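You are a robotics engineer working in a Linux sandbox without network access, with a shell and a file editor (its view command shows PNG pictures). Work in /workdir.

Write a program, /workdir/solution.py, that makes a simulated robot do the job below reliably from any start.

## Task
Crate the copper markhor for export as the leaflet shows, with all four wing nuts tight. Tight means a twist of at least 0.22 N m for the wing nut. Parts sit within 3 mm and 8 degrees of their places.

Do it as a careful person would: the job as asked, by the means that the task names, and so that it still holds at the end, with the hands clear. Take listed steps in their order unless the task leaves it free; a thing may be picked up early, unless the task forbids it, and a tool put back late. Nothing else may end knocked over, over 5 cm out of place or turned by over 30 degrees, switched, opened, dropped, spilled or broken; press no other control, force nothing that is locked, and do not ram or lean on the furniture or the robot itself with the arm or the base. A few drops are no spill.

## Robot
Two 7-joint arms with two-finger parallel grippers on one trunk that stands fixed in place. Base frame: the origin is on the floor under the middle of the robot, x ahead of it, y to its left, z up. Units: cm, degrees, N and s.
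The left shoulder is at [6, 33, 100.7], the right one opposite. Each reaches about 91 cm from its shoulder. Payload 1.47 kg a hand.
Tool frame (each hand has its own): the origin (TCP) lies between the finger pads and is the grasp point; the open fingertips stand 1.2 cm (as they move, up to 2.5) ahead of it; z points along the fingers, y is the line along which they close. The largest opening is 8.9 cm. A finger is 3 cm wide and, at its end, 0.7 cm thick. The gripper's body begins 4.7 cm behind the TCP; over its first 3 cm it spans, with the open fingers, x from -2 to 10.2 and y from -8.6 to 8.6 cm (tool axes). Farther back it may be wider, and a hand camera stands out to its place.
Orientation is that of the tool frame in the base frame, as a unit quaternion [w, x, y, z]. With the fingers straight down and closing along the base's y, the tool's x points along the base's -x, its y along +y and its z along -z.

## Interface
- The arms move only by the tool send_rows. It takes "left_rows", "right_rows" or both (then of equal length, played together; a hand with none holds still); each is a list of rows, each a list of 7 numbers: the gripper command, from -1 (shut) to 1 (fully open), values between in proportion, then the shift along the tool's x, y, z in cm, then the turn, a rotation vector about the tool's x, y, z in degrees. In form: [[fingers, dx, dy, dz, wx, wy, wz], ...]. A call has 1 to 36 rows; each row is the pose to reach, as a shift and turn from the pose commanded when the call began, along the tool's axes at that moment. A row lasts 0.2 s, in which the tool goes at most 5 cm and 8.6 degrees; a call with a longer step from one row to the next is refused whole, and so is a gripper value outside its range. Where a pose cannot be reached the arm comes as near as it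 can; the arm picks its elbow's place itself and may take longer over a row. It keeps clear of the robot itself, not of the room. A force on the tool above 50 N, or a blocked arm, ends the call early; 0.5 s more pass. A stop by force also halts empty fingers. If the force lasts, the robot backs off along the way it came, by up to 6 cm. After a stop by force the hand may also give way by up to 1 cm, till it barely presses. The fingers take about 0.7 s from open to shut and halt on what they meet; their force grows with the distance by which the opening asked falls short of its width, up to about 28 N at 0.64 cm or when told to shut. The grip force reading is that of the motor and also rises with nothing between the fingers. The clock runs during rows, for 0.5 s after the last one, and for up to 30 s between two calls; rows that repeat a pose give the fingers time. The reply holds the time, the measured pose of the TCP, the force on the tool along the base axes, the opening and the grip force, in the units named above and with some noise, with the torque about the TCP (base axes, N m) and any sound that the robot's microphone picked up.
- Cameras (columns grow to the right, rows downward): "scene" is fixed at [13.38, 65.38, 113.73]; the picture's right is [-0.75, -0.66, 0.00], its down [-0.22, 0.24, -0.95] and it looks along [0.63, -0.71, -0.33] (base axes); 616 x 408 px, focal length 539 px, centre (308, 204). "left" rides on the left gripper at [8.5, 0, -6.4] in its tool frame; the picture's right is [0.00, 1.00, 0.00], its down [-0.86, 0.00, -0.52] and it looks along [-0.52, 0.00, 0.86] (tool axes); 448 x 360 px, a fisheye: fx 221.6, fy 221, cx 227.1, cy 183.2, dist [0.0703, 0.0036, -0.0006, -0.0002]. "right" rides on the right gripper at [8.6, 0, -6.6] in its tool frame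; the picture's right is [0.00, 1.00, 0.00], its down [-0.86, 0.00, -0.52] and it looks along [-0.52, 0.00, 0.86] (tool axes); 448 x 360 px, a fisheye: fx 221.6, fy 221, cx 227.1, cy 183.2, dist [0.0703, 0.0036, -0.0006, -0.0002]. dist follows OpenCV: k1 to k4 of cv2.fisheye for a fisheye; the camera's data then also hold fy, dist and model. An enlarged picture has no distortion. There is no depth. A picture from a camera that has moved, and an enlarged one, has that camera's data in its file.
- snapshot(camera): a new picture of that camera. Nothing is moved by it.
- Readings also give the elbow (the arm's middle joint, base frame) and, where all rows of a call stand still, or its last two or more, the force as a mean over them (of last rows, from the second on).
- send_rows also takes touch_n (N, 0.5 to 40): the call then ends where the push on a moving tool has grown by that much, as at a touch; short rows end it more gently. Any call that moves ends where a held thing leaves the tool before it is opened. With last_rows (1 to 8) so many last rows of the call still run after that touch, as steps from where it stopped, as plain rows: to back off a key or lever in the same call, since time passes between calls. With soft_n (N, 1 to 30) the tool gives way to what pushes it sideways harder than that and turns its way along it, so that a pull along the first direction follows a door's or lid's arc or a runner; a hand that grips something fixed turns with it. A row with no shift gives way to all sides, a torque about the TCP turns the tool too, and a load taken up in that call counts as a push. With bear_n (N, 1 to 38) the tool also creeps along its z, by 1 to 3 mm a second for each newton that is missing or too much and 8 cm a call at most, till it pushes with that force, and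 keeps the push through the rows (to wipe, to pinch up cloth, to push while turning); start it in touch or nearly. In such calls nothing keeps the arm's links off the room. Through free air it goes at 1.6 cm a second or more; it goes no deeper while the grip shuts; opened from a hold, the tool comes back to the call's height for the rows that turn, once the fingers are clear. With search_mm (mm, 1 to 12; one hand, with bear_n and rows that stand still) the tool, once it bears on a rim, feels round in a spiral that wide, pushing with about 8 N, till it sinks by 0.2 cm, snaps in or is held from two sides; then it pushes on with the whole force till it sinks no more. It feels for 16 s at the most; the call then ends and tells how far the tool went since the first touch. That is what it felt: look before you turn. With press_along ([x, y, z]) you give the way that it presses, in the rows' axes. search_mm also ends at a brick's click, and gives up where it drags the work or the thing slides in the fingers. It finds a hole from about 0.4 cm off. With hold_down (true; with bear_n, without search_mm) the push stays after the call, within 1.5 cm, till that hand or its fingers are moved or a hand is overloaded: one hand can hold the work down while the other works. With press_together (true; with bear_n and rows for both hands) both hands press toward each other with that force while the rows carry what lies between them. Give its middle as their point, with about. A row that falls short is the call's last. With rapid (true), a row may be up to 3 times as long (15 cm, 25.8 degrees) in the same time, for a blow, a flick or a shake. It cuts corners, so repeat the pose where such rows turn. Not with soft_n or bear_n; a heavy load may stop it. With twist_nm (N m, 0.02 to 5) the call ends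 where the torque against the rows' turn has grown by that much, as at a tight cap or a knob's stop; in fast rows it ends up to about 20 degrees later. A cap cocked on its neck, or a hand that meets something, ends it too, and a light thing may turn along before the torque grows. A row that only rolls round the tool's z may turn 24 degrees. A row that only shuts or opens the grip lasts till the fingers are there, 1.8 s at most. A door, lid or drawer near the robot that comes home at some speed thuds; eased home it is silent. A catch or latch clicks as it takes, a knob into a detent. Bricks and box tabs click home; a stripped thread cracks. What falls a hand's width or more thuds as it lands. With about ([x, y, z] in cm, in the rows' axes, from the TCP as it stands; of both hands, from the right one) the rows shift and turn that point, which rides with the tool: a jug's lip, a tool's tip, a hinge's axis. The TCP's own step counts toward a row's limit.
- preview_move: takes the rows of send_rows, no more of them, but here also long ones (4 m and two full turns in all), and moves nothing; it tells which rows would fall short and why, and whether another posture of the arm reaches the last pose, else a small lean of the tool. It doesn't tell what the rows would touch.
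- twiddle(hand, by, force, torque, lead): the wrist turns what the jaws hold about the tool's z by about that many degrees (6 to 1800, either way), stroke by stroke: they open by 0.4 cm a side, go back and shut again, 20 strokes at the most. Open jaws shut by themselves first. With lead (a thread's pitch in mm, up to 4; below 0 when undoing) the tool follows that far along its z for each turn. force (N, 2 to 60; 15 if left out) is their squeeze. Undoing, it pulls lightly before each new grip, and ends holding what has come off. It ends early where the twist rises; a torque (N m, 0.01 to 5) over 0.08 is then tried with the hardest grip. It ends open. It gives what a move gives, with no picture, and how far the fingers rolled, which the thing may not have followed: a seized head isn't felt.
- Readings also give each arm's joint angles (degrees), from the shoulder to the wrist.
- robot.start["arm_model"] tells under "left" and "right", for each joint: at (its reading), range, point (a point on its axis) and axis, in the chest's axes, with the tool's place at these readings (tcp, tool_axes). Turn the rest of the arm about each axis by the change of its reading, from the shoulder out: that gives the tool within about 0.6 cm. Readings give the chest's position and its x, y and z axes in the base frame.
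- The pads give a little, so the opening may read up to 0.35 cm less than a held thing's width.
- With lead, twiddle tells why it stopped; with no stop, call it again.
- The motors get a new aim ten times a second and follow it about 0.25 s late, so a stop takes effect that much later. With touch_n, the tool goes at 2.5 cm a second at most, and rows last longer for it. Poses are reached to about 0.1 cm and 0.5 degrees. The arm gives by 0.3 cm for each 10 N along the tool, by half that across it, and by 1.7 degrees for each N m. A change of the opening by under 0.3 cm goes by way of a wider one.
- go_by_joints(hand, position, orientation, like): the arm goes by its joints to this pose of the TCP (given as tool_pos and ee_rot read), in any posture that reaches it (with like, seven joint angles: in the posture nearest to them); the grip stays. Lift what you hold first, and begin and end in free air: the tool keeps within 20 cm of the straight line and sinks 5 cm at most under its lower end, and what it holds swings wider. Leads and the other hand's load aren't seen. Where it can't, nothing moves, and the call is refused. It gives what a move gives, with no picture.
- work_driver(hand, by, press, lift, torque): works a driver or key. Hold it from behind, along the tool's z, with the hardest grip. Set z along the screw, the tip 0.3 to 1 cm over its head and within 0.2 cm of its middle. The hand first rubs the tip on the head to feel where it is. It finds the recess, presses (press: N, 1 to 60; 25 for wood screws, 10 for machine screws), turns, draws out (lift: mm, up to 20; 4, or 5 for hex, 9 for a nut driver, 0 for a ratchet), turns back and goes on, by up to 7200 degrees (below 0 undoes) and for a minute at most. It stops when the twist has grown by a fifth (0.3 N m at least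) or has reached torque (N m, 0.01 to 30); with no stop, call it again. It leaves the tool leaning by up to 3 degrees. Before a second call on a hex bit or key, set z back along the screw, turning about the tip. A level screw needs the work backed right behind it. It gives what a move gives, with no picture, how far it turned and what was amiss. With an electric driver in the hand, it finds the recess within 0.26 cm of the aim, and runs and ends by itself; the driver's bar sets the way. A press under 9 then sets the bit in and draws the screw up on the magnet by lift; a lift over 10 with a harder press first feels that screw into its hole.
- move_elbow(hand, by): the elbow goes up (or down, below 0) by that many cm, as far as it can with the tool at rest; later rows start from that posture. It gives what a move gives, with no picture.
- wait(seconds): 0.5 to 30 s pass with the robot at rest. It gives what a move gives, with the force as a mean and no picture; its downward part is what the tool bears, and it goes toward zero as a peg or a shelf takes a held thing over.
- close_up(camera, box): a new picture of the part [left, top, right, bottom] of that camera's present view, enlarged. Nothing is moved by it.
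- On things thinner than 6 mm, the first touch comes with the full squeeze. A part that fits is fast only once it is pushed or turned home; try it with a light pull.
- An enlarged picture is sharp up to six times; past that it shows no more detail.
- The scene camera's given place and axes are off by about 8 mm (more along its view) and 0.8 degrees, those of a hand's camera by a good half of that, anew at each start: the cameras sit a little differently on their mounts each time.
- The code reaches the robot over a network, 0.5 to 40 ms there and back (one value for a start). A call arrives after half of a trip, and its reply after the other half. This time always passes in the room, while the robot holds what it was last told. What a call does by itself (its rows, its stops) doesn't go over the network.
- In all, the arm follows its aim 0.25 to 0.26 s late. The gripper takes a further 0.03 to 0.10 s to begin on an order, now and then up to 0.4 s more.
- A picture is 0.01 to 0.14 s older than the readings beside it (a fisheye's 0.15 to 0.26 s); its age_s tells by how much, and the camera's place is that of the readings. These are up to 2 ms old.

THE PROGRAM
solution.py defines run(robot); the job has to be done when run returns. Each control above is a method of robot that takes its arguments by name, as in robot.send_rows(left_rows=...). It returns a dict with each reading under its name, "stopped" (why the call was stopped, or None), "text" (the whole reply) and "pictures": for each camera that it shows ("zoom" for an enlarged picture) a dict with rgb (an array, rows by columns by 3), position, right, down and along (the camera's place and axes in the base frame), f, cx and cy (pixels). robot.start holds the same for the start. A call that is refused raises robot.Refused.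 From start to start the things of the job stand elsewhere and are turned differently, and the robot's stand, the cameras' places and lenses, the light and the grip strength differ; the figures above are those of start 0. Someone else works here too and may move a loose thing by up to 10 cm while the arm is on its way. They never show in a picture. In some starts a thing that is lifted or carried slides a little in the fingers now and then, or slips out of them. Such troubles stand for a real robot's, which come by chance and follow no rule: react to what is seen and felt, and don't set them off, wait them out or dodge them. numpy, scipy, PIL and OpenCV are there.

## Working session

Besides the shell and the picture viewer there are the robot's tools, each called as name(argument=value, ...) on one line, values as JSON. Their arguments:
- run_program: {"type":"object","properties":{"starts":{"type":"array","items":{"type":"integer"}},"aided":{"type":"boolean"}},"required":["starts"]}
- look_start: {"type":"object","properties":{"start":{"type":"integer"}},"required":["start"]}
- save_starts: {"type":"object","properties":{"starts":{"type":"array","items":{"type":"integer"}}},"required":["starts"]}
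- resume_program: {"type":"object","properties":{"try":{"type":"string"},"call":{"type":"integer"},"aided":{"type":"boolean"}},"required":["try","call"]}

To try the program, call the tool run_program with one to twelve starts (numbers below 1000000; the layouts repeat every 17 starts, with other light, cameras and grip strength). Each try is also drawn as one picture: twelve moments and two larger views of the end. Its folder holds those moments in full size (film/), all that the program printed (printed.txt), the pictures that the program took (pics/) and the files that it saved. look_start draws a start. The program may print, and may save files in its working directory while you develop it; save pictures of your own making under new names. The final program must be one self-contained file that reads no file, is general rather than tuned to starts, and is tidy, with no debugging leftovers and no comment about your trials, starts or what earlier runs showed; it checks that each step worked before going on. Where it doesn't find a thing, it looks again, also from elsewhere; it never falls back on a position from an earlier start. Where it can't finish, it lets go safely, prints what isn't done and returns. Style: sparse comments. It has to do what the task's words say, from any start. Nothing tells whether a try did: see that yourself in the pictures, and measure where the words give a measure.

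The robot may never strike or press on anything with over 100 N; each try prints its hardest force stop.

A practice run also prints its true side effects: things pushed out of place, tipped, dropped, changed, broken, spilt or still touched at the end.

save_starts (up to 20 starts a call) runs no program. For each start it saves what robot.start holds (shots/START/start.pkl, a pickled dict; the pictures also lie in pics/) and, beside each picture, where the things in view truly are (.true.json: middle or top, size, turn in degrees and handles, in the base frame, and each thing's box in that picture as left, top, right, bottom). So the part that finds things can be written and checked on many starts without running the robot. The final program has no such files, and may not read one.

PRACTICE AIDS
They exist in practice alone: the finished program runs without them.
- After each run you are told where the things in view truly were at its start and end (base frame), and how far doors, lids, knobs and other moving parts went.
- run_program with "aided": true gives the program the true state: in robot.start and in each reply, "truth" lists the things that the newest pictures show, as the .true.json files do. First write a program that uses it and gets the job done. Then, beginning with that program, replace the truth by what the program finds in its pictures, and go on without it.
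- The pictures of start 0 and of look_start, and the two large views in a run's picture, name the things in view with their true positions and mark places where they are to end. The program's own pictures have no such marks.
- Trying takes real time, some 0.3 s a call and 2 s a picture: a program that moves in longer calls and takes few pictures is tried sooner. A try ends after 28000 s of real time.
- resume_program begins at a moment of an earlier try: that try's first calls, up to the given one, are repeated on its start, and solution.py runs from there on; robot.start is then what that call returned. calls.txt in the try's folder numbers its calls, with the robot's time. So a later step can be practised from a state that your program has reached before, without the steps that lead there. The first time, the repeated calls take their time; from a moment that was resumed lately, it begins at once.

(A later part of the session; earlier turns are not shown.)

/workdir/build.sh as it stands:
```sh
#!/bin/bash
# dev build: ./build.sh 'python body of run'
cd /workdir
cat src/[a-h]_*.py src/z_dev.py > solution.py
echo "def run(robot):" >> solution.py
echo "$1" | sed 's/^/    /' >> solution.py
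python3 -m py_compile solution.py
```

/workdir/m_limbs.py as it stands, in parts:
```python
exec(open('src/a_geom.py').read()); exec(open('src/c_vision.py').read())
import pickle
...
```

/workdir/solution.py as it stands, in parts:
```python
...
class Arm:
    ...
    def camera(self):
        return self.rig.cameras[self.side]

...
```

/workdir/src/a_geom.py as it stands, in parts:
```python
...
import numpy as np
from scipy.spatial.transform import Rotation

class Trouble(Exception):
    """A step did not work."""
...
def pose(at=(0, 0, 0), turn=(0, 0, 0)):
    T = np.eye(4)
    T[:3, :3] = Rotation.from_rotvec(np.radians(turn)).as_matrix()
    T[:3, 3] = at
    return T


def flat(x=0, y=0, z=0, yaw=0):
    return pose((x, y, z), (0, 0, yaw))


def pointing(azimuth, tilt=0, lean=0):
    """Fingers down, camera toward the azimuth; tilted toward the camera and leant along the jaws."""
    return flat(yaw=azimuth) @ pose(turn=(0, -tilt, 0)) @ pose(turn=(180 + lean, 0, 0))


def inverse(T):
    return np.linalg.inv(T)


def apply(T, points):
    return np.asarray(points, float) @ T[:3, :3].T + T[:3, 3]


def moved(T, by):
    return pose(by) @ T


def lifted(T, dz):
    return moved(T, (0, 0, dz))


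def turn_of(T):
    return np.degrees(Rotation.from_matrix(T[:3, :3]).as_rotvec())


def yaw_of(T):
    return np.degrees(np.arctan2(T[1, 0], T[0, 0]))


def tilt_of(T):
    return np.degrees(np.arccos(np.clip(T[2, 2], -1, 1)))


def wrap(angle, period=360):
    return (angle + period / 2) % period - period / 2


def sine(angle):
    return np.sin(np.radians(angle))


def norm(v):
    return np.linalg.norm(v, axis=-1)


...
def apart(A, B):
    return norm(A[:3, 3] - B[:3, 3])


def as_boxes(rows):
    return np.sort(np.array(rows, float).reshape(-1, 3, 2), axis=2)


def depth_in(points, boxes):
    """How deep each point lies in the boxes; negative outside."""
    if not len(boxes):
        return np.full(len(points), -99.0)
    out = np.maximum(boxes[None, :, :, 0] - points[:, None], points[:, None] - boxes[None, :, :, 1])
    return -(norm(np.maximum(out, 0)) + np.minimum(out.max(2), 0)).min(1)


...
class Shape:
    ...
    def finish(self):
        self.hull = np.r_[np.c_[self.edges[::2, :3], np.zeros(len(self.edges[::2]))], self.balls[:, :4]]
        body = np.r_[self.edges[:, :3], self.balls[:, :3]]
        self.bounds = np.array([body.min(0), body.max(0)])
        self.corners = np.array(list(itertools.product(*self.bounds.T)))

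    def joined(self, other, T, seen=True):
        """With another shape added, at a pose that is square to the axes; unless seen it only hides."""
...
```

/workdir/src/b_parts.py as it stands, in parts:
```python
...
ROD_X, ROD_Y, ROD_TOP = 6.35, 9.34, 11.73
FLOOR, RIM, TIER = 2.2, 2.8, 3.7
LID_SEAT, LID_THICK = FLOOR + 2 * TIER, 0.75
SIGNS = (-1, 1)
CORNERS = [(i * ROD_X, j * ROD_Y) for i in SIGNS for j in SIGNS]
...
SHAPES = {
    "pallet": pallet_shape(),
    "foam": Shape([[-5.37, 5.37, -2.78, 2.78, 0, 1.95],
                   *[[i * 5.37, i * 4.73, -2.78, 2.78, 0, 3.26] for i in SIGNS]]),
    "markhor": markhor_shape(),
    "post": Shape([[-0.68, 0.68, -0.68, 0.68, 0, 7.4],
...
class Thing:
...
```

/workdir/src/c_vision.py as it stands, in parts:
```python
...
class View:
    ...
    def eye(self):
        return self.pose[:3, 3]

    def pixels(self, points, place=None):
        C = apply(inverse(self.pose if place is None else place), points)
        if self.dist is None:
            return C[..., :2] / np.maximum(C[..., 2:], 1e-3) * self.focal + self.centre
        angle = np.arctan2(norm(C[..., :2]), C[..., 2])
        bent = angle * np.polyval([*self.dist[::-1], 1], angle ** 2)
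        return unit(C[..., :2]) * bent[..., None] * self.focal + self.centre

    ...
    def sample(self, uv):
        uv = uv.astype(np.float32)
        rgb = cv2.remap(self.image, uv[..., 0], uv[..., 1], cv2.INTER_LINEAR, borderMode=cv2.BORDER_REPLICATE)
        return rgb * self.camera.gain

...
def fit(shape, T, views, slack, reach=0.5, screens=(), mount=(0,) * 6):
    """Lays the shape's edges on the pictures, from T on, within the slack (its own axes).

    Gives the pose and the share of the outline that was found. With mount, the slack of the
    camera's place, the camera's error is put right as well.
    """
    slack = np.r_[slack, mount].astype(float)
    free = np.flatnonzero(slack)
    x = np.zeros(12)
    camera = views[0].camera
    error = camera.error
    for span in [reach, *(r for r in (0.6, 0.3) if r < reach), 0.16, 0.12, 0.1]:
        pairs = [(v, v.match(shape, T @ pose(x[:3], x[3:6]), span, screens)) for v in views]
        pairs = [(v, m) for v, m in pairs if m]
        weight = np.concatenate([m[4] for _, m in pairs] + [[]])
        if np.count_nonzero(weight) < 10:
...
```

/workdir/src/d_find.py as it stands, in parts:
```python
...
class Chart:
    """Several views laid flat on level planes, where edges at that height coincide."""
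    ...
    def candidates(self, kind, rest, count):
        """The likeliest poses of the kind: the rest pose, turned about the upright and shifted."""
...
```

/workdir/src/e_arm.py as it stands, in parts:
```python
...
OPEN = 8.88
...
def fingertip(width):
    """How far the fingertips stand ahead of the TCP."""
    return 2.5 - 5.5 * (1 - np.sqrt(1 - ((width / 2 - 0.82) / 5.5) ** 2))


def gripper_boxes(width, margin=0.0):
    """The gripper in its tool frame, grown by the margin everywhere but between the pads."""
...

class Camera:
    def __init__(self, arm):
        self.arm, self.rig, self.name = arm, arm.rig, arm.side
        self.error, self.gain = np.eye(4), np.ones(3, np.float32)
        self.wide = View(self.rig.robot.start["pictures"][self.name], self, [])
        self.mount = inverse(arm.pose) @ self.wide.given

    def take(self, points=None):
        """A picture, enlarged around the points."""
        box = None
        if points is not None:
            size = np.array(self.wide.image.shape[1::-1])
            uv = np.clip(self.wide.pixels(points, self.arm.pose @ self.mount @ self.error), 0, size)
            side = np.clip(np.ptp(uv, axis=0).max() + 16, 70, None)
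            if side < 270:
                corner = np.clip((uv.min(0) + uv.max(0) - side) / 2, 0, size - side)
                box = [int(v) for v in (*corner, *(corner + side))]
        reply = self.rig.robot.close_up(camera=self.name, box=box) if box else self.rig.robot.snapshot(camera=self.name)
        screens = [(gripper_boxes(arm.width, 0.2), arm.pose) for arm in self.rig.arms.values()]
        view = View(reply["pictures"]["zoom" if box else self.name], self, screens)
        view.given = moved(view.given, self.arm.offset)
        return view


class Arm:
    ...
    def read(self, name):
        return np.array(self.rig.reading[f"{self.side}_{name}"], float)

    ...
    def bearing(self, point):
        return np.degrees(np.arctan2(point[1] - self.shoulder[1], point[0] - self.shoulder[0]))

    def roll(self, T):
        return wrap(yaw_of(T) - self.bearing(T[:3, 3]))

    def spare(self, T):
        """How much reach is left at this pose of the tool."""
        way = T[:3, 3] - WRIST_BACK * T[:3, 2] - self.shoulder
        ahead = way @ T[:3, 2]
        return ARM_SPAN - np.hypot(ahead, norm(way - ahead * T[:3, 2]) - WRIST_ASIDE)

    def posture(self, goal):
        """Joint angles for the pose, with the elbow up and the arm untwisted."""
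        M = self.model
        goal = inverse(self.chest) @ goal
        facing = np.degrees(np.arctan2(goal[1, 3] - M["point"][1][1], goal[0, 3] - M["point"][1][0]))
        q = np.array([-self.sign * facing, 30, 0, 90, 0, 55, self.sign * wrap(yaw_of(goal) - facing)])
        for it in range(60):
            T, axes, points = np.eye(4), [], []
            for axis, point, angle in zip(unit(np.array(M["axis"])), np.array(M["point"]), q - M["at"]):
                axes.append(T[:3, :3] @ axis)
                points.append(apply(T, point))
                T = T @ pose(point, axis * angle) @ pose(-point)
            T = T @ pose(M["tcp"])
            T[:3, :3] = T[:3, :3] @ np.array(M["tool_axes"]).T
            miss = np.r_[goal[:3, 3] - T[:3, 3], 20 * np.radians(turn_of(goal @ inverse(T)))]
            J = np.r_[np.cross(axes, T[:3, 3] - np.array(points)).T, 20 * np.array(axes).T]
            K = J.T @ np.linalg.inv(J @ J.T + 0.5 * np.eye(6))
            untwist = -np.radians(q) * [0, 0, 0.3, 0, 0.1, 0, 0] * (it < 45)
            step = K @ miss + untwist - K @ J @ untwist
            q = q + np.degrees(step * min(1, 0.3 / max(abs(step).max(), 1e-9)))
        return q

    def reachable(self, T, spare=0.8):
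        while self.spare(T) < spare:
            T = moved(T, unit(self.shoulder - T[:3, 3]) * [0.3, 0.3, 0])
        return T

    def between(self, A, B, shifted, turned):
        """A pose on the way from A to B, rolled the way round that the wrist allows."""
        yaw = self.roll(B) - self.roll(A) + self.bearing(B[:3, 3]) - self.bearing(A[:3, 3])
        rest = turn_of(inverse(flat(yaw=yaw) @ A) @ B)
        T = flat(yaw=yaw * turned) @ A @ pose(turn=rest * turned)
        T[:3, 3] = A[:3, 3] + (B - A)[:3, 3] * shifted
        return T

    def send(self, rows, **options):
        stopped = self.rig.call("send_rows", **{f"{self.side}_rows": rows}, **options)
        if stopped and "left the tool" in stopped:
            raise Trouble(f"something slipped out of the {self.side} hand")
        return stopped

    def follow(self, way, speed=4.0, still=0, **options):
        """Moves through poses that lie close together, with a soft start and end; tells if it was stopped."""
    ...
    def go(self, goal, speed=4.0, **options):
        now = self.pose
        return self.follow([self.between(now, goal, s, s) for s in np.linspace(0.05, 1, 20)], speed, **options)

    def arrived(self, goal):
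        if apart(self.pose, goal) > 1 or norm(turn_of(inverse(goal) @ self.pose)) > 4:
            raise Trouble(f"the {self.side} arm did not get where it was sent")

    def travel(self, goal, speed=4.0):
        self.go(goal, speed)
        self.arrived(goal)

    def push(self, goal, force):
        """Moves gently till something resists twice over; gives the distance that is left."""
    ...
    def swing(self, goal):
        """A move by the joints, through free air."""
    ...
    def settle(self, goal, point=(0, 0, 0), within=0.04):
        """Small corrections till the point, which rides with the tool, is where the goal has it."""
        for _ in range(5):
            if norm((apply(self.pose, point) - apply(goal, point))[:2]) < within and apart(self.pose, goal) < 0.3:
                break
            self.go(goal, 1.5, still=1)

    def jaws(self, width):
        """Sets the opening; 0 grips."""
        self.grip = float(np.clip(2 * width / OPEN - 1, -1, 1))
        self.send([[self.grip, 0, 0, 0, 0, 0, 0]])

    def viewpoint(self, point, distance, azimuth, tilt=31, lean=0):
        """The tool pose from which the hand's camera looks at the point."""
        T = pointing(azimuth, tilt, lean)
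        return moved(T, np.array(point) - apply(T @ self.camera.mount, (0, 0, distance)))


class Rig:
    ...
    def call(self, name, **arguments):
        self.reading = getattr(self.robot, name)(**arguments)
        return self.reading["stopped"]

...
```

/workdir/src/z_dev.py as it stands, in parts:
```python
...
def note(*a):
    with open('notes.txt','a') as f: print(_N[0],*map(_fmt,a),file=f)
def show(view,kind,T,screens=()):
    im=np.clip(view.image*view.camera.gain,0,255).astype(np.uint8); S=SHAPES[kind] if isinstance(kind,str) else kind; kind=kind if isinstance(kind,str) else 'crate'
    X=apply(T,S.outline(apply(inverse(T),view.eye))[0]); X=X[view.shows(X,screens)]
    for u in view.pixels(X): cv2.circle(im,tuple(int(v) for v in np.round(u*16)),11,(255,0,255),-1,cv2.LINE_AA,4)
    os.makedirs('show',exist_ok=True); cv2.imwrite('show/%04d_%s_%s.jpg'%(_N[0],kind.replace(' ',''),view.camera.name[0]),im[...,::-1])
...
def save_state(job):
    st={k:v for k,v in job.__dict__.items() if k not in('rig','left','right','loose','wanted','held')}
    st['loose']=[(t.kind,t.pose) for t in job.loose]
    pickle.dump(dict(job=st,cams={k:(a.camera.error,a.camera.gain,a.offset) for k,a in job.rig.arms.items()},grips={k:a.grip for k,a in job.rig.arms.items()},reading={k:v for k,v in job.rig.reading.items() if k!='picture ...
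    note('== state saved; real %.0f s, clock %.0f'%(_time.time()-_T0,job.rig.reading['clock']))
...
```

```bash
cd /workdir && cp src/f_bench.py tmp/f_old.py && cp src/g_job.py tmp/g_old.py && git init -q . 2>/dev/null; python3 - <<'E'
import re
s=open('src/c_vision.py').read()
s=s.replace("free = np.flatnonzero(slack)","free = np.flatnonzero(slack > 0.01)")
open('src/c_vision.py','w').write(s)
E
cat > src/f_bench.py <<'E'
# ---------------------------------------------------------------- finding things

MARKHOR_REST = pose((0, 0, 2.0)) @ inverse(pose(turn=(5.66, 3.03, 0)))
COUNTS = {"lid": 1, "foam": 1, "markhor": 1, "post": 4, "long slat": 4, "short slat": 4, "wing nut": 4}
LEAST_SCORE = {"pallet": 0.25, "lid": 0.3, "foam": 0.3, "markhor": 0.5, "post": 0.3, "long slat": 0.48,
               "short slat": 0.5, "wing nut": 0.12}


def level_slack(T):
    """The freedom of a thing that rests on something, in its own axes."""
    R = abs(T[:3, :3].T)
    return np.r_[R @ (0.6, 0.6, 0.05), R @ (0, 0, 5)]


class Bench:
    """What stands where, and the looking that finds it out."""

    def __init__(self, robot):
        self.rig = Rig(robot)
        self.left, self.right = self.rig.arms["left"], self.rig.arms["right"]
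        self.table = self.crate = self.held = None
        self.loose, self.built = [], []

    def other(self, arm):
        return self.right if arm is self.left else self.left

    def things(self, but=None):
        fitted = [Thing(kind, self.crate @ place) for kind, place in self.built]
        return [t for t in (Thing("pallet", self.crate), *fitted, *self.loose) if t is not but]

    def screens(self, near, but=None):
        return [(t.shape.boxes, t.pose) for t in self.things(but) if apart(t.pose, near) < 22]

    def aloft(self, arm, T):
        """The pose, raised so that the hand is clear of everything on the table."""
        lowest = apply(T, corners_of(hand_boxes(OPEN)))[:, 2].min()
        return arm.reachable(lifted(T, max(self.table + 17 - lowest, 0)))

    def rise(self, arm):
        high = self.aloft(arm, arm.pose)
        if high[2, 3] > arm.pose[2, 3] + 1:
            arm.travel(high)

    def park(self, arm):
        """Out of the way, with the hand's camera on the middle of the table."""
        rest = moved(pointing(125 * arm.sign, -35), arm.shoulder + [32, 0, 0])
        if apart(arm.pose, rest) > 2:
            if self.table:
                self.rise(arm)
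            arm.swing(rest)
            arm.jaws(OPEN)

    def fly(self, arm, goal, opening=OPEN):
        """Takes the empty hand to the pose, by way of free air."""
        self.rise(arm)
        high = self.aloft(arm, goal)
        arm.swing(high)
        arm.jaws(opening)
        if apart(high, goal) > 0.1:
            arm.travel(goal)

    def look(self, arm, point, distance, azimuth=0, tilt=31, lean=0):
        self.park(self.other(arm))
        self.fly(arm, arm.reachable(arm.viewpoint(point, distance, azimuth, tilt, lean)))
        self.rig.rest()

    def find_pallet(self):
        """Finds the pallet and the table's height."""
        self.park(self.left)
        arm, views = self.right, []
        for x, y in (66, -12), (54, 2), (74, -28), (70, 10):
            arm.swing(moved(pointing(0, 31), (x, y, arm.shoulder[2])))
            self.rig.rest()
            views.append(arm.camera.take())
            if len(views) < 2:
                continue
            chart = Chart(views, (72, -4), (26, 30), 0.3)
            found = [chart.candidates("pallet", flat(z=z), 1)[0] for z in arm.shoulder[2] - np.arange(21, 33, 1.5)]
            score, T = max(found, key=lambda one: one[0])
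            note("pallet", score, T)  #D
            if score > LEAST_SCORE["pallet"]:
                self.table, self.crate = T[2, 3], flat(*T[:3, 3], wrap(yaw_of(T), 180))
                return
        raise Trouble("the pallet was not found")

    def calibrate(self, arm):
        """Learns from the pallet how the hand's camera sits, and its colours; gives the pallet's pose."""
        pallet, views = SHAPES["pallet"], []
        for azimuth, tilt, lean in (0, 31, 0), (0, 52, 0), (-50, 35, 0), (50, 20, -22), (-20, 45, 15), (25, 40, 0):
            self.look(arm, apply(self.crate, (0, 0, 3)), 28, arm.sign * azimuth, tilt, arm.sign * lean)
            views.append(arm.camera.take(apply(self.crate, 0.8 * pallet.corners)))
            if len(views) < 4:
                continue
            arm.camera.error, T = np.eye(4), self.crate
            for reach in 1.3, 0.4:
                T, share = fit(pallet, T, views, (1, 1, 1, 0, 0, 2), reach, mount=(0.6, 0.6, 1, 0.6, 0.6, 0.6))
            note("calibrate", arm.side, T, share, arm.camera.error)  #D
            if share > 0.75:
                deck = apply(T, np.dstack([*np.mgrid[-4:5, -6:7], np.full((9, 13), FLOOR)]))
                colour = np.median(views[0].sample(views[0].pixels(deck)).reshape(-1, 3), 0)
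                arm.camera.gain = arm.camera.gain * np.float32([185, 158, 98]) / colour
                return T
        raise Trouble(f"the {arm.side} camera could not be set up on the pallet")

    def overlaps(self, thing, others):
        if thing.kind == "markhor":
            return False
        shape = thing.shape
        inner = apply(thing.pose, shape.bounds.mean(0) + 0.6 * (shape.edges[:, :3] - shape.bounds.mean(0)))
        for other in others:
            if other.kind == "markhor":
                inside = norm((apply(other.pose, other.shape.balls[:, :3]) - thing.middle)[:, :2]).min() < 1
            else:
                footprint = as_boxes([*other.shape.bounds[:, 0], *other.shape.bounds[:, 1], -20, 20])
                inside = np.mean(depth_in(apply(inverse(other.pose), inner), footprint) > -0.5) > 0.3
            if inside:
                return True
        return False

    def missing(self, kind):
        return COUNTS[kind] - sum(t.kind == kind for t in self.things())

    def collect(self, views, kinds, middle, half):
        """Adds the missing things of these kinds that the views show."""
        charts = {}
        for kind in kinds:
            if not self.missing(kind):
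                continue
            cell = {"wing nut": 0.1, "lid": 0.3, "markhor": 0.25}.get(kind, 0.15)
            chart = charts.setdefault(cell, Chart(views, middle, half, cell))
            rest = MARKHOR_REST if kind == "markhor" else np.eye(4)
            for score, T in chart.candidates(kind, lifted(rest, self.table), 18):
                thing = Thing(kind, T)
                if score < LEAST_SCORE[kind] or not self.missing(kind):
                    break
                if self.overlaps(thing, self.things()):
                    continue
                thing.pose, share = fit(thing.shape, T, views, level_slack(T), 0.4)
                note("found", kind, score, share, thing.pose)  #D
                if share > 0.36:
                    self.loose.append(thing)

    def survey(self, arm, kinds, x, y, half):
        spots = (-0.45, 0.2), (0.35, 0.2), (0, -0.45), (0, 0.7), (-0.7, -0.5), (0.6, -0.5)
        views = []
        for dx, dy in spots:
            self.look(arm, (x + dx * half[0], y + arm.sign * dy * half[1], self.table), 36)
            views.append(arm.camera.take())
            if len(views) % 3 == 0:
                self.collect(views, kinds, (x, y), half)
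                if not any(self.missing(kind) for kind in kinds):
                    return

    def check(self, arm, thing):
        """Measures a loose thing from where the hand is; tells whether it is still there."""
        self.rig.rest()
        view = arm.camera.take(apply(thing.pose, thing.shape.corners))
        T, share = fit(thing.shape, thing.pose, [view], level_slack(thing.pose), 0.6, self.screens(thing.pose, thing))
        note("check", thing.kind, share, inverse(thing.pose) @ T)  #D
        show(view, thing.kind, T)  #D
        if share > 0.6:
            thing.pose = T
        return share > 0.6

    def crate_shape(self):
        shape = SHAPES["pallet"]
        for kind, place in self.built:
            if kind not in ("markhor", "wing nut"):
                shape = shape.joined(SHAPES[kind], place, seen=kind in ("post", "lid"))
        return shape

    def fit_crate(self, arm, slack, reach):
        shape = self.crate_shape()
        view = arm.camera.take(apply(self.crate, shape.corners))
        screens = [(self.held.shape.boxes, self.held.pose)] if self.held else []
        T, share = fit(shape, self.crate, [view], slack, reach, screens)
        note("crate", arm.side, share, T)  #D
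        show(view, shape, T, screens)  #D
        if share < 0.5:
            raise Trouble("the crate is not where it was")
        return T

    def measure_crate(self, arm):
        self.crate = self.fit_crate(arm, (0.5, 0.5, 0.1, 0, 0, 2), 0.5)

    def both_views(self, arm, points):
        """Pictures from the hand at work and from the parked one, which is placed by the crate."""
        watcher = self.other(arm)
        side = watcher.camera.take(points)
        side.given = self.crate @ inverse(self.fit_crate(watcher, (0.5, 0.5, 0.5, 0.5, 0.5, 0.5), 0.6)) @ side.given
        return [arm.camera.take(points), side]

    def find_again(self, thing):
        self.held = None
        self.loose.remove(thing)
        x, y = thing.pose[:2, 3]
        self.survey(self.left if y > 0 else self.right, (thing.kind,), x, y, (20, 20))


E
cat > src/g_hands.py <<'E'
# ---------------------------------------------------------------- handling things

class Grip:
    """The tool's pose in a thing's axes. With a skew, the thing tips into the jaws as they shut."""

    def __init__(self, arm, point, width, tilt=0, cost=0, spread=1.2, azimuth=0, lean=0, skew=np.eye(4)):
        self.arm, self.width, self.opening, self.cost = arm, width, min(width + spread, OPEN), cost
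        self.hold = moved(pointing(azimuth, tilt, lean), point) @ pose((0, 0, -fingertip(width)))
        self.skew = skew


class Handler(Bench):
    def obstacles(self, but):
        return np.concatenate([np.c_[apply(t.pose, t.shape.hull[:, :3]), t.shape.hull[:, 3]] for t in self.things(but)])

    def room(self, tool, width, balls):
        """The gap between the hand and the obstacles, at this pose and on its way there."""
        boxes = hand_boxes(width)
        gap = apply(tool, corners_of(boxes))[:, 2].min() - self.table + 0.3
        for T in *(lifted(tool, rise) for rise in (0, 1.5, 3, 5)), tool @ pose((0, 0, -4)):
            points = apply(inverse(T), balls[:, :3])
            near = ((points > (-7, -9, -25)) & (points < (12, 9, 4.5))).all(1)
            if near.any() and gap > -0.3:
                gap = min(gap, -(depth_in(points[near], boxes) + balls[near, 3]).max())
        return gap

    def choose(self, thing, grips, goals, rise=2):
        """The best of the grips, and of the goals for the thing; turns its axes to suit the grip."""
        best, balls = (-np.inf, None), self.obstacles(thing)
        for grip in sorted(grips, key=lambda grip: grip.cost):
            if 0.7 - grip.cost <= best[0]:
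                break
            arm = grip.arm
            for turn in thing.shape.turns:
                start = thing.pose @ turn @ grip.skew @ grip.hold
                if not arm.can_take(start, 3):
                    continue
                room = self.room(start, grip.opening, balls)
                for goal in goals:
                    end = goal @ grip.hold
                    if room - grip.cost > best[0] and room > -0.1 and arm.can_take(end, rise):
                        least = min(room, self.room(end, grip.width + 0.8, balls) + 0.2, 0.7)
                        merit = least - grip.cost - (abs(arm.roll(start)) + abs(arm.roll(end))) / 3000
                        if least > -0.1 and merit > best[0]:
                            best = merit, (turn, grip, goal)
        if best[1] is None:
            raise Trouble(f"there is no way to grip the {thing.kind}")
        turn, grip, goal = best[1]
        note("choose", thing.kind, grip.arm.side, grip.skew @ grip.hold, goal, best[0] + grip.cost)  #D
        thing.pose = thing.pose @ turn
        return grip, goal

    def pick(self, thing, grip):
        """Grips the thing and lifts it."""
        arm, hold = grip.arm, grip.skew @ grip.hold
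        self.park(self.other(arm))
        self.fly(arm, arm.reachable(thing.pose @ hold @ pose((0, 0, -6))), grip.opening)
        if not self.check(arm, thing):
            raise Trouble(f"the {thing.kind} is not where it was")
        goal = thing.pose @ hold
        before = goal @ pose((0, 0, -3))
        arm.travel(before)
        arm.settle(before, within=0.1)
        if arm.push(goal, 5) > 0.3:
            raise Trouble(f"the fingers met something at the {thing.kind}")
        arm.jaws(0)
        note("gripped", thing.kind, arm.width, inverse(goal) @ arm.pose, arm.read("contact_force"))  #D
        if not abs(arm.width - grip.width) < 0.15 + 0.1 * grip.width:
            raise Trouble(f"the {thing.kind} was not gripped")
        self.held, self.hold = thing, inverse(thing.pose @ grip.skew) @ arm.pose
        arm.travel(arm.reachable(lifted(arm.pose, 2.2)), 1.5)

    def carry(self, arm, goal):
        """Takes the held thing to the goal, no higher than it has to go."""
        thing, end = self.held, goal @ self.hold
        if norm((arm.pose - end)[:2, 3]) < 1 and norm(turn_of(inverse(end) @ arm.pose)) < 10:
            return arm.travel(end)
        load = np.r_[apply(inverse(self.hold), thing.shape.hull[:, :3]), corners_of(hand_boxes(arm.width))]
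        balls, way, needs = self.obstacles(thing), [], []
        tree = cKDTree(balls[:, :2])
        for s in np.linspace(0, 1, 41):
            T = arm.between(arm.pose, end, s, max(s - 0.25, 0) / 0.75)
            T[2, 3] = self.table + 2.2 - (apply(T, load)[:, 2].min() - T[2, 3])
            for _ in range(2):
                T = arm.reachable(T)
                points = apply(T, load)
                pairs = tree.sparse_distance_matrix(cKDTree(points[:, :2]), 2.5, output_type="ndarray")
                T = lifted(T, np.max(balls[pairs["i"], 2:].sum(1) + 1.3 - points[pairs["j"], 2], initial=0))
            way.append(T)
            needs.append(T[2, 3])
        needs = maximum_filter1d([max(needs[0], arm.pose[2, 3]), *needs[1:-1], max(needs[-1], end[2, 3])], 3)
        heights = np.minimum(np.maximum.accumulate(needs), np.maximum.accumulate(needs[::-1])[::-1])
        way = [arm.reachable(lifted(T, z - T[2, 3])) for T, z in zip(way, heights)]
        note("carry", heights[::8] - self.table - self.hold[2, 3])  #D
        if way[0][2, 3] > arm.pose[2, 3] + 0.3:
            arm.travel(way[0])
        arm.follow(way)
        arm.arrived(way[-1])
        if apart(arm.pose, end) > 0.3:
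            arm.travel(end)

    def measure_held(self, arm, slack):
        """Measures the crate, and how the tool now sits on the thing that it holds."""
        thing = self.held
        thing.pose = guess = arm.pose @ inverse(self.hold)
        self.rig.rest()
        self.measure_crate(arm)
        views = self.both_views(arm, apply(guess, thing.shape.corners))
        T, share = fit(thing.shape, guess, views, slack, 0.6, self.screens(guess, thing))
        note("held", thing.kind, share, inverse(guess) @ T, arm.width)  #D
        [show(view, thing.kind, T) for view in views]  #D
        if share < 0.4:
            raise Trouble(f"the {thing.kind} is not seen in the hand")
        thing.pose, self.hold = T, inverse(T) @ arm.pose

    def release(self, arm, opening):
        self.held.pose, self.held = arm.pose @ inverse(self.hold), None
        arm.jaws(opening)
        arm.travel(lifted(arm.pose, 3), 1.5)

    def seat(self, arm, place, entry, slack, force=5):
        """Lowers the held thing to its place; from the entry height on it has to fit closely."""
        kind = self.held.kind
        for _ in range(4):
            self.carry(arm, lifted(self.crate @ place, entry + 0.8))
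            self.measure_held(arm, slack)
            goal = self.crate @ place @ self.hold
            top = lifted(goal, entry)
            arm.settle(lifted(top, 0.4), inverse(self.hold)[:3, 3])
            note("aim", ((arm.pose - top) @ inverse(self.hold))[:3, 3], turn_of(arm.pose @ inverse(top)))  #D
            if entry > 1.2 and arm.push(lifted(top, -1.2), 3) > 0.8:
                note("caught", arm.pose[:3, 3] - top[:3, 3], arm.read("contact_force"))  #D
                arm.send([[arm.grip] + [0] * 6] * 3, bear_n=3, search_mm=3, press_along=(-arm.pose[2, :3]).tolist())
                note("searched", arm.pose[:3, 3] - top[:3, 3], arm.read("contact_force"))  #D
            if entry <= 1.2 or arm.pose[2, 3] < top[2, 3] - 0.4:
                inward = -0.12 * np.sign(place[:3, 3]) * [1, 1, 0] * (kind == "post")
                arm.push(moved(goal, self.crate[:3, :3] @ inward + [0, 0, -0.5]), force)
                note("down", arm.pose[:3, 3] - goal[:3, 3], arm.read("contact_force"))  #D
                if arm.pose[2, 3] < goal[2, 3] + 0.25:
                    return
            arm.travel(lifted(arm.pose, top[2, 3] + 0.8 - arm.pose[2, 3]), 2)
        raise Trouble(f"the {kind} does not go into its place")

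    def confirm(self, arm, thing, place):
        """Looks whether the thing sits in its place, and counts it as built."""
        self.rig.rest()
        self.measure_crate(arm)
        goal = self.crate @ place
        views = self.both_views(arm, apply(goal, thing.shape.corners))
        T, share = fit(thing.shape, goal, views, (0.3, 0.3, 0.5, 3, 3, 3), 0.5, self.screens(goal, thing))
        note("confirm", thing.kind, share, inverse(goal) @ T)  #D
        [show(view, thing.kind, T, self.screens(goal, thing)) for view in views]  #D
        self.loose.remove(thing)
        self.built.append((thing.kind, place))


E
git mv -k src/g_job.py src/h_job.py 2>/dev/null; [ -f src/g_job.py ] && mv src/g_job.py src/h_job.py
python3 - <<'E'
s=open('/workdir/src/a_geom.py').read()
s=s.replace("from scipy.spatial.transform","from scipy.ndimage import maximum_filter1d\nfrom scipy.spatial import cKDTree\nfrom scipy.spatial.transform")
s=s.replace('''def depth_in(''','''def corners_of(boxes):
    return np.array([corner for box in boxes for corner in itertools.product(*box)])


def depth_in(''')
s=s.replace("self.corners = np.array(list(itertools.product(*self.bounds.T)))","self.corners = corners_of([self.bounds.T])")
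open('/workdir/src/a_geom.py','w').write(s)
s=open('/workdir/src/e_arm.py').read()
s=s.replace('''class Camera:''','''def hand_boxes(width):
    """The gripper with its camera."""
    return np.r_[gripper_boxes(width), as_boxes([[7.3, 10.6, -1.7, 1.7, -10.5, -6], [3, 8, -0.8, 0.8, -13, -8.3]])]


class Camera:''')
s=s.replace('''    def posture(self''','''    def can_take(self, T, rise):
        """Whether the hand can work at this pose and rise from it."""
        return tilt_of(T) > 117 and abs(self.roll(T)) < 150 and min(self.spare(T), self.spare(lifted(T, rise))) > 0.8

    def posture(self''')
s=s.replace('''        self.grip = float(np.clip(2 * width / OPEN - 1, -1, 1))
        self.send([[self.grip, 0, 0, 0, 0, 0, 0]])''','''        grip = float(np.clip(2 * width / OPEN - 1, -1, 1))
        if grip != self.grip:
            self.grip = grip
            self.send([[grip, 0, 0, 0, 0, 0, 0]])''')
open('/workdir/src/e_arm.py','w').write(s)
E
cat > src/h_job.py <<'E'
# ---------------------------------------------------------------- the job

FOAM_PLACE = flat(0, 0, FLOOR)
MARKHOR_PLACE = flat(0, -0.58, 5.6)


class Job(Handler):
    def look_round(self):
        self.find_pallet()
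        self.crate = self.home = self.calibrate(self.right)
        self.table = self.crate[2, 3]
        x, y = self.crate[:2, 3]
        self.survey(self.right, ("foam", "markhor"), x - 15, y, (14, 24))
        self.survey(self.right, ("lid", "wing nut"), x - 3, y - 28, (24, 22))
        self.left.offset = (self.crate - self.calibrate(self.left))[:3, 3]
        self.survey(self.left, ("post", "long slat", "short slat"), x - 3, y + 27, (26, 22))

    def nearest(self, kind):
        self.wanted = min((t for t in self.loose if t.kind == kind), key=lambda t: apart(t.pose, self.crate))
        return self.wanted

    def lay_foam(self):
        foam = self.nearest("foam")
        grips = [Grip(self.right, (x, 0, 0.4 + 1.5 * sine(tilt)), 5.6, tilt, abs(x - 0.4) / 20 + tilt / 200, 1.0)
                 for x in np.arange(-3.5, 4, 0.5) for tilt in (10, 16, 22, 28)]
        grip, _ = self.choose(foam, grips, [self.crate @ FOAM_PLACE])
        self.pick(foam, grip)
        self.seat(grip.arm, FOAM_PLACE, 1.0, (0.5, 0.1, 0.5, 0.5, 5, 0.5), 4)
        self.release(grip.arm, 6.6)
        self.confirm(grip.arm, foam, FOAM_PLACE)

    def lay_markhor(self):
        goat = self.nearest("markhor")
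        grips = [Grip(self.right, (-1.95, 4.37, -0.96 + 1.5 * sine(tilt)), 6.5, tilt, abs(tilt - 16) / 100, 1.3)
                 for tilt in (10, 16, 22)]
        grip, _ = self.choose(goat, grips, [self.crate @ MARKHOR_PLACE])
        self.pick(goat, grip)
        self.seat(grip.arm, MARKHOR_PLACE, 1.0, (0.5, 0.5, 0.5, 8, 8, 8), 2.5)
        self.release(grip.arm, 7.5)
        self.confirm(grip.arm, goat, MARKHOR_PLACE)

    def move_both(self, shift, count, **options):
        t = np.arange(1, count + 1) / count
        rows = {f"{arm.side}_rows": [[arm.grip, *map(float, np.array(shift) @ arm.pose[:3, :3] * s), 0, 0, 0]
                                     for s in t * t * (3 - 2 * t)] for arm in (self.left, self.right)}
        return self.rig.call("send_rows", **rows, **options)

    def look_at_crate(self, arm):
        self.look(arm, apply(self.crate, (0, 0, 4)), 28)
        self.measure_crate(arm)

    def draw_near(self):
        """Lifts the pallet out of its cleats by two rods and sets it down within easy reach."""
        grips = Grip(self.left, (-ROD_X, ROD_Y, 6.5), 0.6, azimuth=-10), Grip(self.right, (ROD_X, -ROD_Y, 7), 0.6, 22, azimuth=14)
        goals = {}
        for grip in grips:
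            self.look_at_crate(grip.arm)
            goals[grip.arm] = self.crate @ grip.hold
        for arm in self.right, self.left:
            self.fly(arm, goals[arm], 3)
            arm.settle(goals[arm], within=0.08)
        self.left.grip = self.right.grip = -1
        self.move_both((0, 0, 0), 1)
        note("rods", self.left.width, self.right.width, self.left.read("contact_force"), self.right.read("contact_force"))
        self.move_both((0, 0, 1.3), 5)
        self.move_both((-18.2, 0, 0), 18)
        note("near", self.left.width, self.right.width, self.left.read("contact_force"), self.right.read("contact_force"))
        self.move_both((0, 0, -1.3), 8)
        self.left.grip = self.right.grip = -0.3
        self.move_both((0, 0, 0), 1)
        self.move_both((0, 0, 7), 5)
        self.crate = moved(self.crate, (-18.2, 0, 0))
        self.look_at_crate(self.left)

    def set_post(self, corner):
        grips = [Grip(self.left, (0, 0, 5.2), 2.58, tilt, tilt / 200) for tilt in (0, 8, 15, 22, 30)]
        goals = [self.crate @ flat(*corner, FLOOR, turn) for turn in (0, 90, 180, 270)]
        post = self.nearest("post")
        grip, goal = self.choose(post, grips, goals, rise=10)
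        arm, place = grip.arm, inverse(self.crate) @ goal
        self.pick(post, grip)
        self.seat(arm, place, ROD_TOP - FLOOR, (0.3, 0.1, 0.3, 1, 3, 1))
        self.release(arm, 3.6)
        self.confirm(arm, post, place)

    def set_slat(self, kind, place):
        slat = self.nearest(kind)
        half = slat.shape.bounds[1, 0]
        grips = [Grip(self.left, (x, 0, 1.7), 0.59, 0, (half - x) / 30 + abs(lean) / 50, 1.4 + abs(lean) / 40,
                      skew=pose((0, 0, 2.4), (lean, 0, 0)) @ pose((0, 0, -2.4)))
                 for x in np.arange(half - 3.2, 0, -0.5) for lean in range(-48, 49, 4)]
        goals = [self.crate @ place @ flat(yaw=turn) for turn in (0, 180)]
        grip, goal = self.choose(slat, grips, goals, rise=8)
        arm, place = grip.arm, inverse(self.crate) @ goal
        self.pick(slat, grip)
        self.seat(arm, place, LID_SEAT - place[2, 3], (0.5, 0.2, 0.5, 3, 5, 1.5))
        self.release(arm, 1.4)
        self.confirm(arm, slat, place)

    def set_lid(self):
        lid = self.nearest("lid")
        self.look_at_crate(self.right)
        grips = [Grip(self.right, (3, 0, 0.95 + 1.5 * sine(abs(tilt)) + 2.0 * sine(abs(lean))), 2.72, tilt,
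                      abs(tilt) / 150 + abs(lean) / 40, 1.6, lean=lean)
                 for tilt in range(-30, 31, 10) for lean in range(-24, 25, 4)]
        goals = [self.crate @ flat(0, 0, LID_SEAT, turn) for turn in (90, -90)]
        grip, goal = self.choose(lid, grips, goals, rise=4)
        arm, place = grip.arm, inverse(self.crate) @ goal
        self.pick(lid, grip)
        self.seat(arm, place, ROD_TOP - LID_SEAT, (0.3, 0.1, 0.3, 2, 4, 1))
        self.release(arm, 4.3)
        self.confirm(arm, lid, place)

    def set_nut(self, corner):
        arm, nut = self.right, self.nearest("wing nut")
        top = flat(*corner, ROD_TOP)
        facing = arm.bearing(apply(self.crate, top[:3, 3])) - yaw_of(self.crate)
        grips = [Grip(arm, (0, 0, 1.0), 0.26, 0, 0, 1.8)]
        grip, goal = self.choose(nut, grips, [self.crate @ top @ flat(yaw=facing + 145)])
        self.pick(nut, grip)
        place = inverse(self.crate) @ goal
        self.carry(arm, lifted(goal, 0.6))
        self.measure_held(arm, (0.3, 0.05, 0.1, 0.3, 2, 0.5))
        hold = self.hold
        goal = self.crate @ place @ hold
        arm.settle(lifted(goal, 0.3), inverse(hold)[:3, 3])
        save_state(self)
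        arm.push(lifted(goal, -0.8), 2.5)

        def tell(what):
            note(what, arm.pose[:3, 3] - goal[:3, 3], arm.roll(arm.pose), arm.width, arm.read("contact_force"), arm.read("wrist_torque"))
        tell("touch")
        stopped = arm.send([[-1, 0, 0, 0, 0, 0, 8.5 * k] for k in range(1, 37)], bear_n=3, twist_nm=0.2)
        tell("first")
        show(arm.camera.take(apply(nut.pose, 1.5 * nut.shape.corners)), "wing nut", arm.pose @ inverse(hold))
        note("pull", arm.push(lifted(arm.pose, 0.6), 3))
        tell("pulled")
        arm.send([[-1, 0, 0, 0, 0, 0, 0]] * 3, bear_n=1)
        for stroke in range(20):
            arm.jaws(4.4)
            back = min(360, 165 - arm.roll(arm.pose))
            arm.send([[arm.grip, 0, 0, 0, 0, 0, -back * k / 15] for k in range(1, 16)])
            arm.jaws(0)
            tell("regrip")
            stopped = arm.send([[-1, 0, 0, 0, 0, 0, 10 * k] for k in range(1, 34)], bear_n=1.5, twist_nm=0.2)
            tell("stroke")
            if stopped:
                note(stopped)
                break
        self.rig.rest()
        tell("rest")
        for _ in range(6):
            arm.send([[-1, 0, 0, 0, 0, 0, 1], [-1, 0, 0, 0, 0, 0, 1], [-1, 0, 0, 0, 0, 0, 1]])
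            tell("step")
            if abs(arm.read("wrist_torque")[2]) > 0.35:
                break
        self.release(arm, 3)
        self.confirm(arm, nut, flat(*corner, LID_SEAT + LID_THICK, yaw_of(arm.pose) - yaw_of(self.crate)))

    def attempt(self, step, *arguments):
        for _ in range(3):
            try:
                step(*arguments)
                save_state(self)  #D
                return
            except Trouble as trouble:
                note("TROUBLE", trouble)  #D
                if self.held and "slipped" not in str(trouble):
                    raise
                self.find_again(self.wanted)

    def work(self):
        self.look_round()
        self.attempt(self.lay_foam)
        self.attempt(self.lay_markhor)
        self.draw_near()
        for corner in CORNERS[::-1]:
            self.attempt(self.set_post, corner)
        for z in FLOOR, FLOOR + TIER:
            for side in SIGNS:
                self.attempt(self.set_slat, "long slat", flat(side * ROD_X, 0, z, 90))
            for side in SIGNS:
                self.attempt(self.set_slat, "short slat", flat(0, side * ROD_Y, z))
        self.attempt(self.set_lid)
        for corner in CORNERS[:1]:
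            self.attempt(self.set_nut, corner)


E
printf 'runs\nshots\ntmp\npics\nstart0\n__pycache__\n' > .gitignore; git add -A >/dev/null 2>&1; git -c user.name=a -c user.email=a@b commit -qm wip; ./build.sh 'job=make_job(robot); dev(job.work)' && echo ok
```

```text
okbash: git: command not found
```

run_program(starts=[1,3,6])

```text
start 1: the program ran to its end; ended at 291 s after 248 calls; force stops 0; side effects: cr post1 is still touched; picture: runs/020_start1/film.png
truly, at the start (base frame, cm): foam bed middle [58.2, 3.6, 75.6], turned -89.0 degrees; copper markhor miniature middle [56.1, -9.0, 76.0], turned 2.0 degrees; grooved post middle [57.6, 18.8, 77.7], turned -113.0 degrees; grooved post middle [69.0, 14.6, 77.7], turned -87.0 degrees; grooved post middle [66.4, 19.5, 77.7], turned -51.0 degrees; grooved post middle [58.3, 11.1, 77.7], turned -65.0 degrees; long slat middle [72.3, 28.1, 75.8], turned -82.0 degrees; long slat middle [77.0, 25.0, 75.8], turned -90.0 degrees; long slat middle [80.5, 25.0, 75.8], turned -90.0 degrees; long slat middle [84.0, 25.0, 75.8], turned -90.0 degrees; short slat middle [56.0, 31.5, 75.8], turned -90.0 degrees; short slat middle [59.5, 31.5, 75.8], turned -90.0 degrees; short slat middle [63.0, 31.5, 75.8], turned -90.0 degrees; short slat middle [66.5, 31.5, 75.8], turned -90.0 degrees; crate lid middle [75.1, -32.7, 75.2], turned -114.0 degrees; wing nut middle [55.7, -25.4, 74.9], turned -124.0 degrees
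truly, at the end (base frame, cm): foam bed middle [57.3, -4.8, 77.8], turned -90.0 degrees; copper markhor miniature middle [57.4, -5.2, 79.6], turned 1.0 degrees; grooved post middle [57.6, 18.8, 77.7], turned -113.0 degrees; grooved post middle [63.7, -14.1, 90.2], turned -1.0 degrees; grooved post middle [66.4, 19.5, 77.7], turned -51.0 degrees; grooved post middle [63.7, 4.6, 79.9], turned 0.0 degrees; long slat middle [72.3, 28.1, 75.8], turned -82.0 degrees; long slat middle [77.0, 25.0, 75.8], turned -90.0 degrees; long slat middle [80.5, 25.0, 75.8], turned -90.0 degrees; long slat middle [84.0, 25.0, 75.8], turned -90.0 degrees; short slat middle [56.0, 31.5, 75.8], turned -90.0 degrees; short slat middle [59.5, 31.5, 75.8], turned -90.0 degrees; short slat middle [63.0, 31.5, 75.8], turned -90.0 degrees; short slat middle [66.5, 31.5, 75.8], turned -90.0 degrees; crate lid middle [75.1, -32.7, 75.2], turned -114.0 degrees; wing nut middle [55.7, -25.4, 74.9], turned -124.0 degrees
FAILED the post does not go into its place

start 3: the program ran to its end; ended at 773 s after 653 calls; force stops 0; side effects: none; picture: runs/020_start3/film.png
truly, at the start (base frame, cm): foam bed middle [58.9, 4.8, 75.6], turned -93.0 degrees; copper markhor miniature middle [59.9, -8.1, 76.0], turned 0.0 degrees; grooved post middle [55.9, 20.4, 77.7], turned -98.0 degrees; grooved post middle [62.3, 19.8, 77.7], turned -122.0 degrees; grooved post middle [54.2, 14.6, 77.7], turned -51.0 degrees; grooved post middle [62.8, 11.0, 77.7], turned -103.0 degrees; long slat middle [69.7, 19.8, 75.8], turned -90.0 degrees; long slat middle [86.6, 16.3, 75.8], turned -90.0 degrees; long slat middle [76.7, 28.7, 75.8], turned -95.0 degrees; long slat middle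 [91.0, 18.0, 75.8], turned -105.0 degrees; short slat middle [56.0, 31.5, 75.8], turned -90.0 degrees; short slat middle [59.5, 31.5, 75.8], turned -90.0 degrees; short slat middle [63.0, 31.5, 75.8], turned -90.0 degrees; short slat middle [66.5, 31.5, 75.8], turned -90.0 degrees; crate lid middle [86.8, -31.3, 75.2], turned -88.0 degrees; wing nut middle [71.3, -20.6, 74.9], turned -102.0 degrees
truly, at the end (base frame, cm): foam bed middle [57.0, -5.2, 77.8], turned -89.0 degrees; copper markhor miniature middle [57.0, -5.8, 79.6], turned 0.0 degrees; grooved post middle [50.9, -14.6, 79.9], turned -178.0 degrees; grooved post middle [50.6, 4.1, 79.9], turned -90.0 degrees; grooved post middle [63.6, -14.5, 79.9], turned 1.0 degrees; grooved post middle [63.4, 4.3, 79.9], turned -89.0 degrees; long slat middle [50.7, -5.3, 78.0], turned -89.0 degrees; long slat middle [63.5, -5.1, 78.0], turned -89.0 degrees; long slat middle [50.7, -5.3, 81.7], turned 91.0 degrees; long slat middle [63.5, -5.1, 81.7], turned 91.0 degrees; short slat middle [57.3, -14.5, 78.0], turned -180.0 degrees; short slat middle [57.0, 4.2, 78.0], turned 1.0 degrees; short slat middle [57.3, -14.5, 81.7], turned -179.0 degrees; short slat middle [56.9, 4.2, 81.7], turned 1.0 degrees; crate lid middle [88.1, -31.3, 75.2], turned -89.0 degrees; wing nut middle [67.9, -20.5, 74.9], turned 24.0 degrees

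start 6: the program ran to its end; ended at 698 s after 601 calls; force stops 0; side effects: none; picture: runs/020_start6/film.png
truly, at the start (base frame, cm): foam bed middle [57.8, 5.7, 75.6], turned -85.0 degrees; copper markhor miniature middle [59.3, -12.6, 76.0], turned 8.0 degrees; grooved post middle [53.8, 18.7, 77.7], turned -113.0 degrees; grooved post middle [52.6, 13.8, 77.7], turned -78.0 degrees; grooved post middle [68.5, 19.8, 77.7], turned -98.0 degrees; grooved post middle [66.0, 13.4, 77.7], turned -87.0 degrees; long slat middle [72.0, 22.5, 75.8], turned -91.0 degrees; long slat middle [87.9, 24.6, 75.8], turned -83.0 degrees; long slat middle [76.3, 26.8, 75.8], turned -96.0 degrees; long slat middle [92.5, 24.2, 75.8], turned -100.0 degrees; short slat middle [56.0, 31.5, 75.8], turned -90.0 degrees; short slat middle [59.5, 31.5, 75.8], turned -90.0 degrees; short slat middle [63.0, 31.5, 75.8], turned -90.0 degrees; short slat middle [66.5, 31.5, 75.8], turned -90.0 degrees; crate lid middle [73.4, -37.1, 75.2], turned -96.0 degrees; wing nut middle [58.7, -26.1, 74.9], turned -63.0 degrees
truly, at the end (base frame, cm): foam bed middle [57.1, -5.0, 77.8], turned -89.0 degrees; copper markhor miniature middle [57.1, -5.5, 79.6], turned 2.0 degrees; grooved post middle [50.5, 4.1, 79.9], turned -91.0 degrees; grooved post middle [63.3, 4.4, 79.9], turned 1.0 degrees; grooved post middle [50.9, -14.6, 79.9], turned -179.0 degrees; grooved post middle [63.6, -14.3, 79.9], turned -89.0 degrees; long slat middle [50.7, -5.2, 78.0], turned -89.0 degrees; long slat middle [50.6, -5.2, 81.7], turned 92.0 degrees; long slat middle [63.4, -4.9, 78.0], turned -89.0 degrees; long slat middle [63.4, -4.9, 81.7], turned 91.0 degrees; short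 slat middle [57.3, -14.5, 78.0], turned -179.0 degrees; short slat middle [56.9, 4.3, 78.0], turned 1.0 degrees; short slat middle [57.3, -14.5, 81.7], turned -178.0 degrees; short slat middle [56.9, 4.2, 81.7], turned 1.0 degrees; crate lid middle [57.1, -5.0, 84.8], turned -88.0 degrees; wing nut middle [58.7, -26.1, 74.9], turned -63.0 degrees
FAILED min() iterable argument is empty
```

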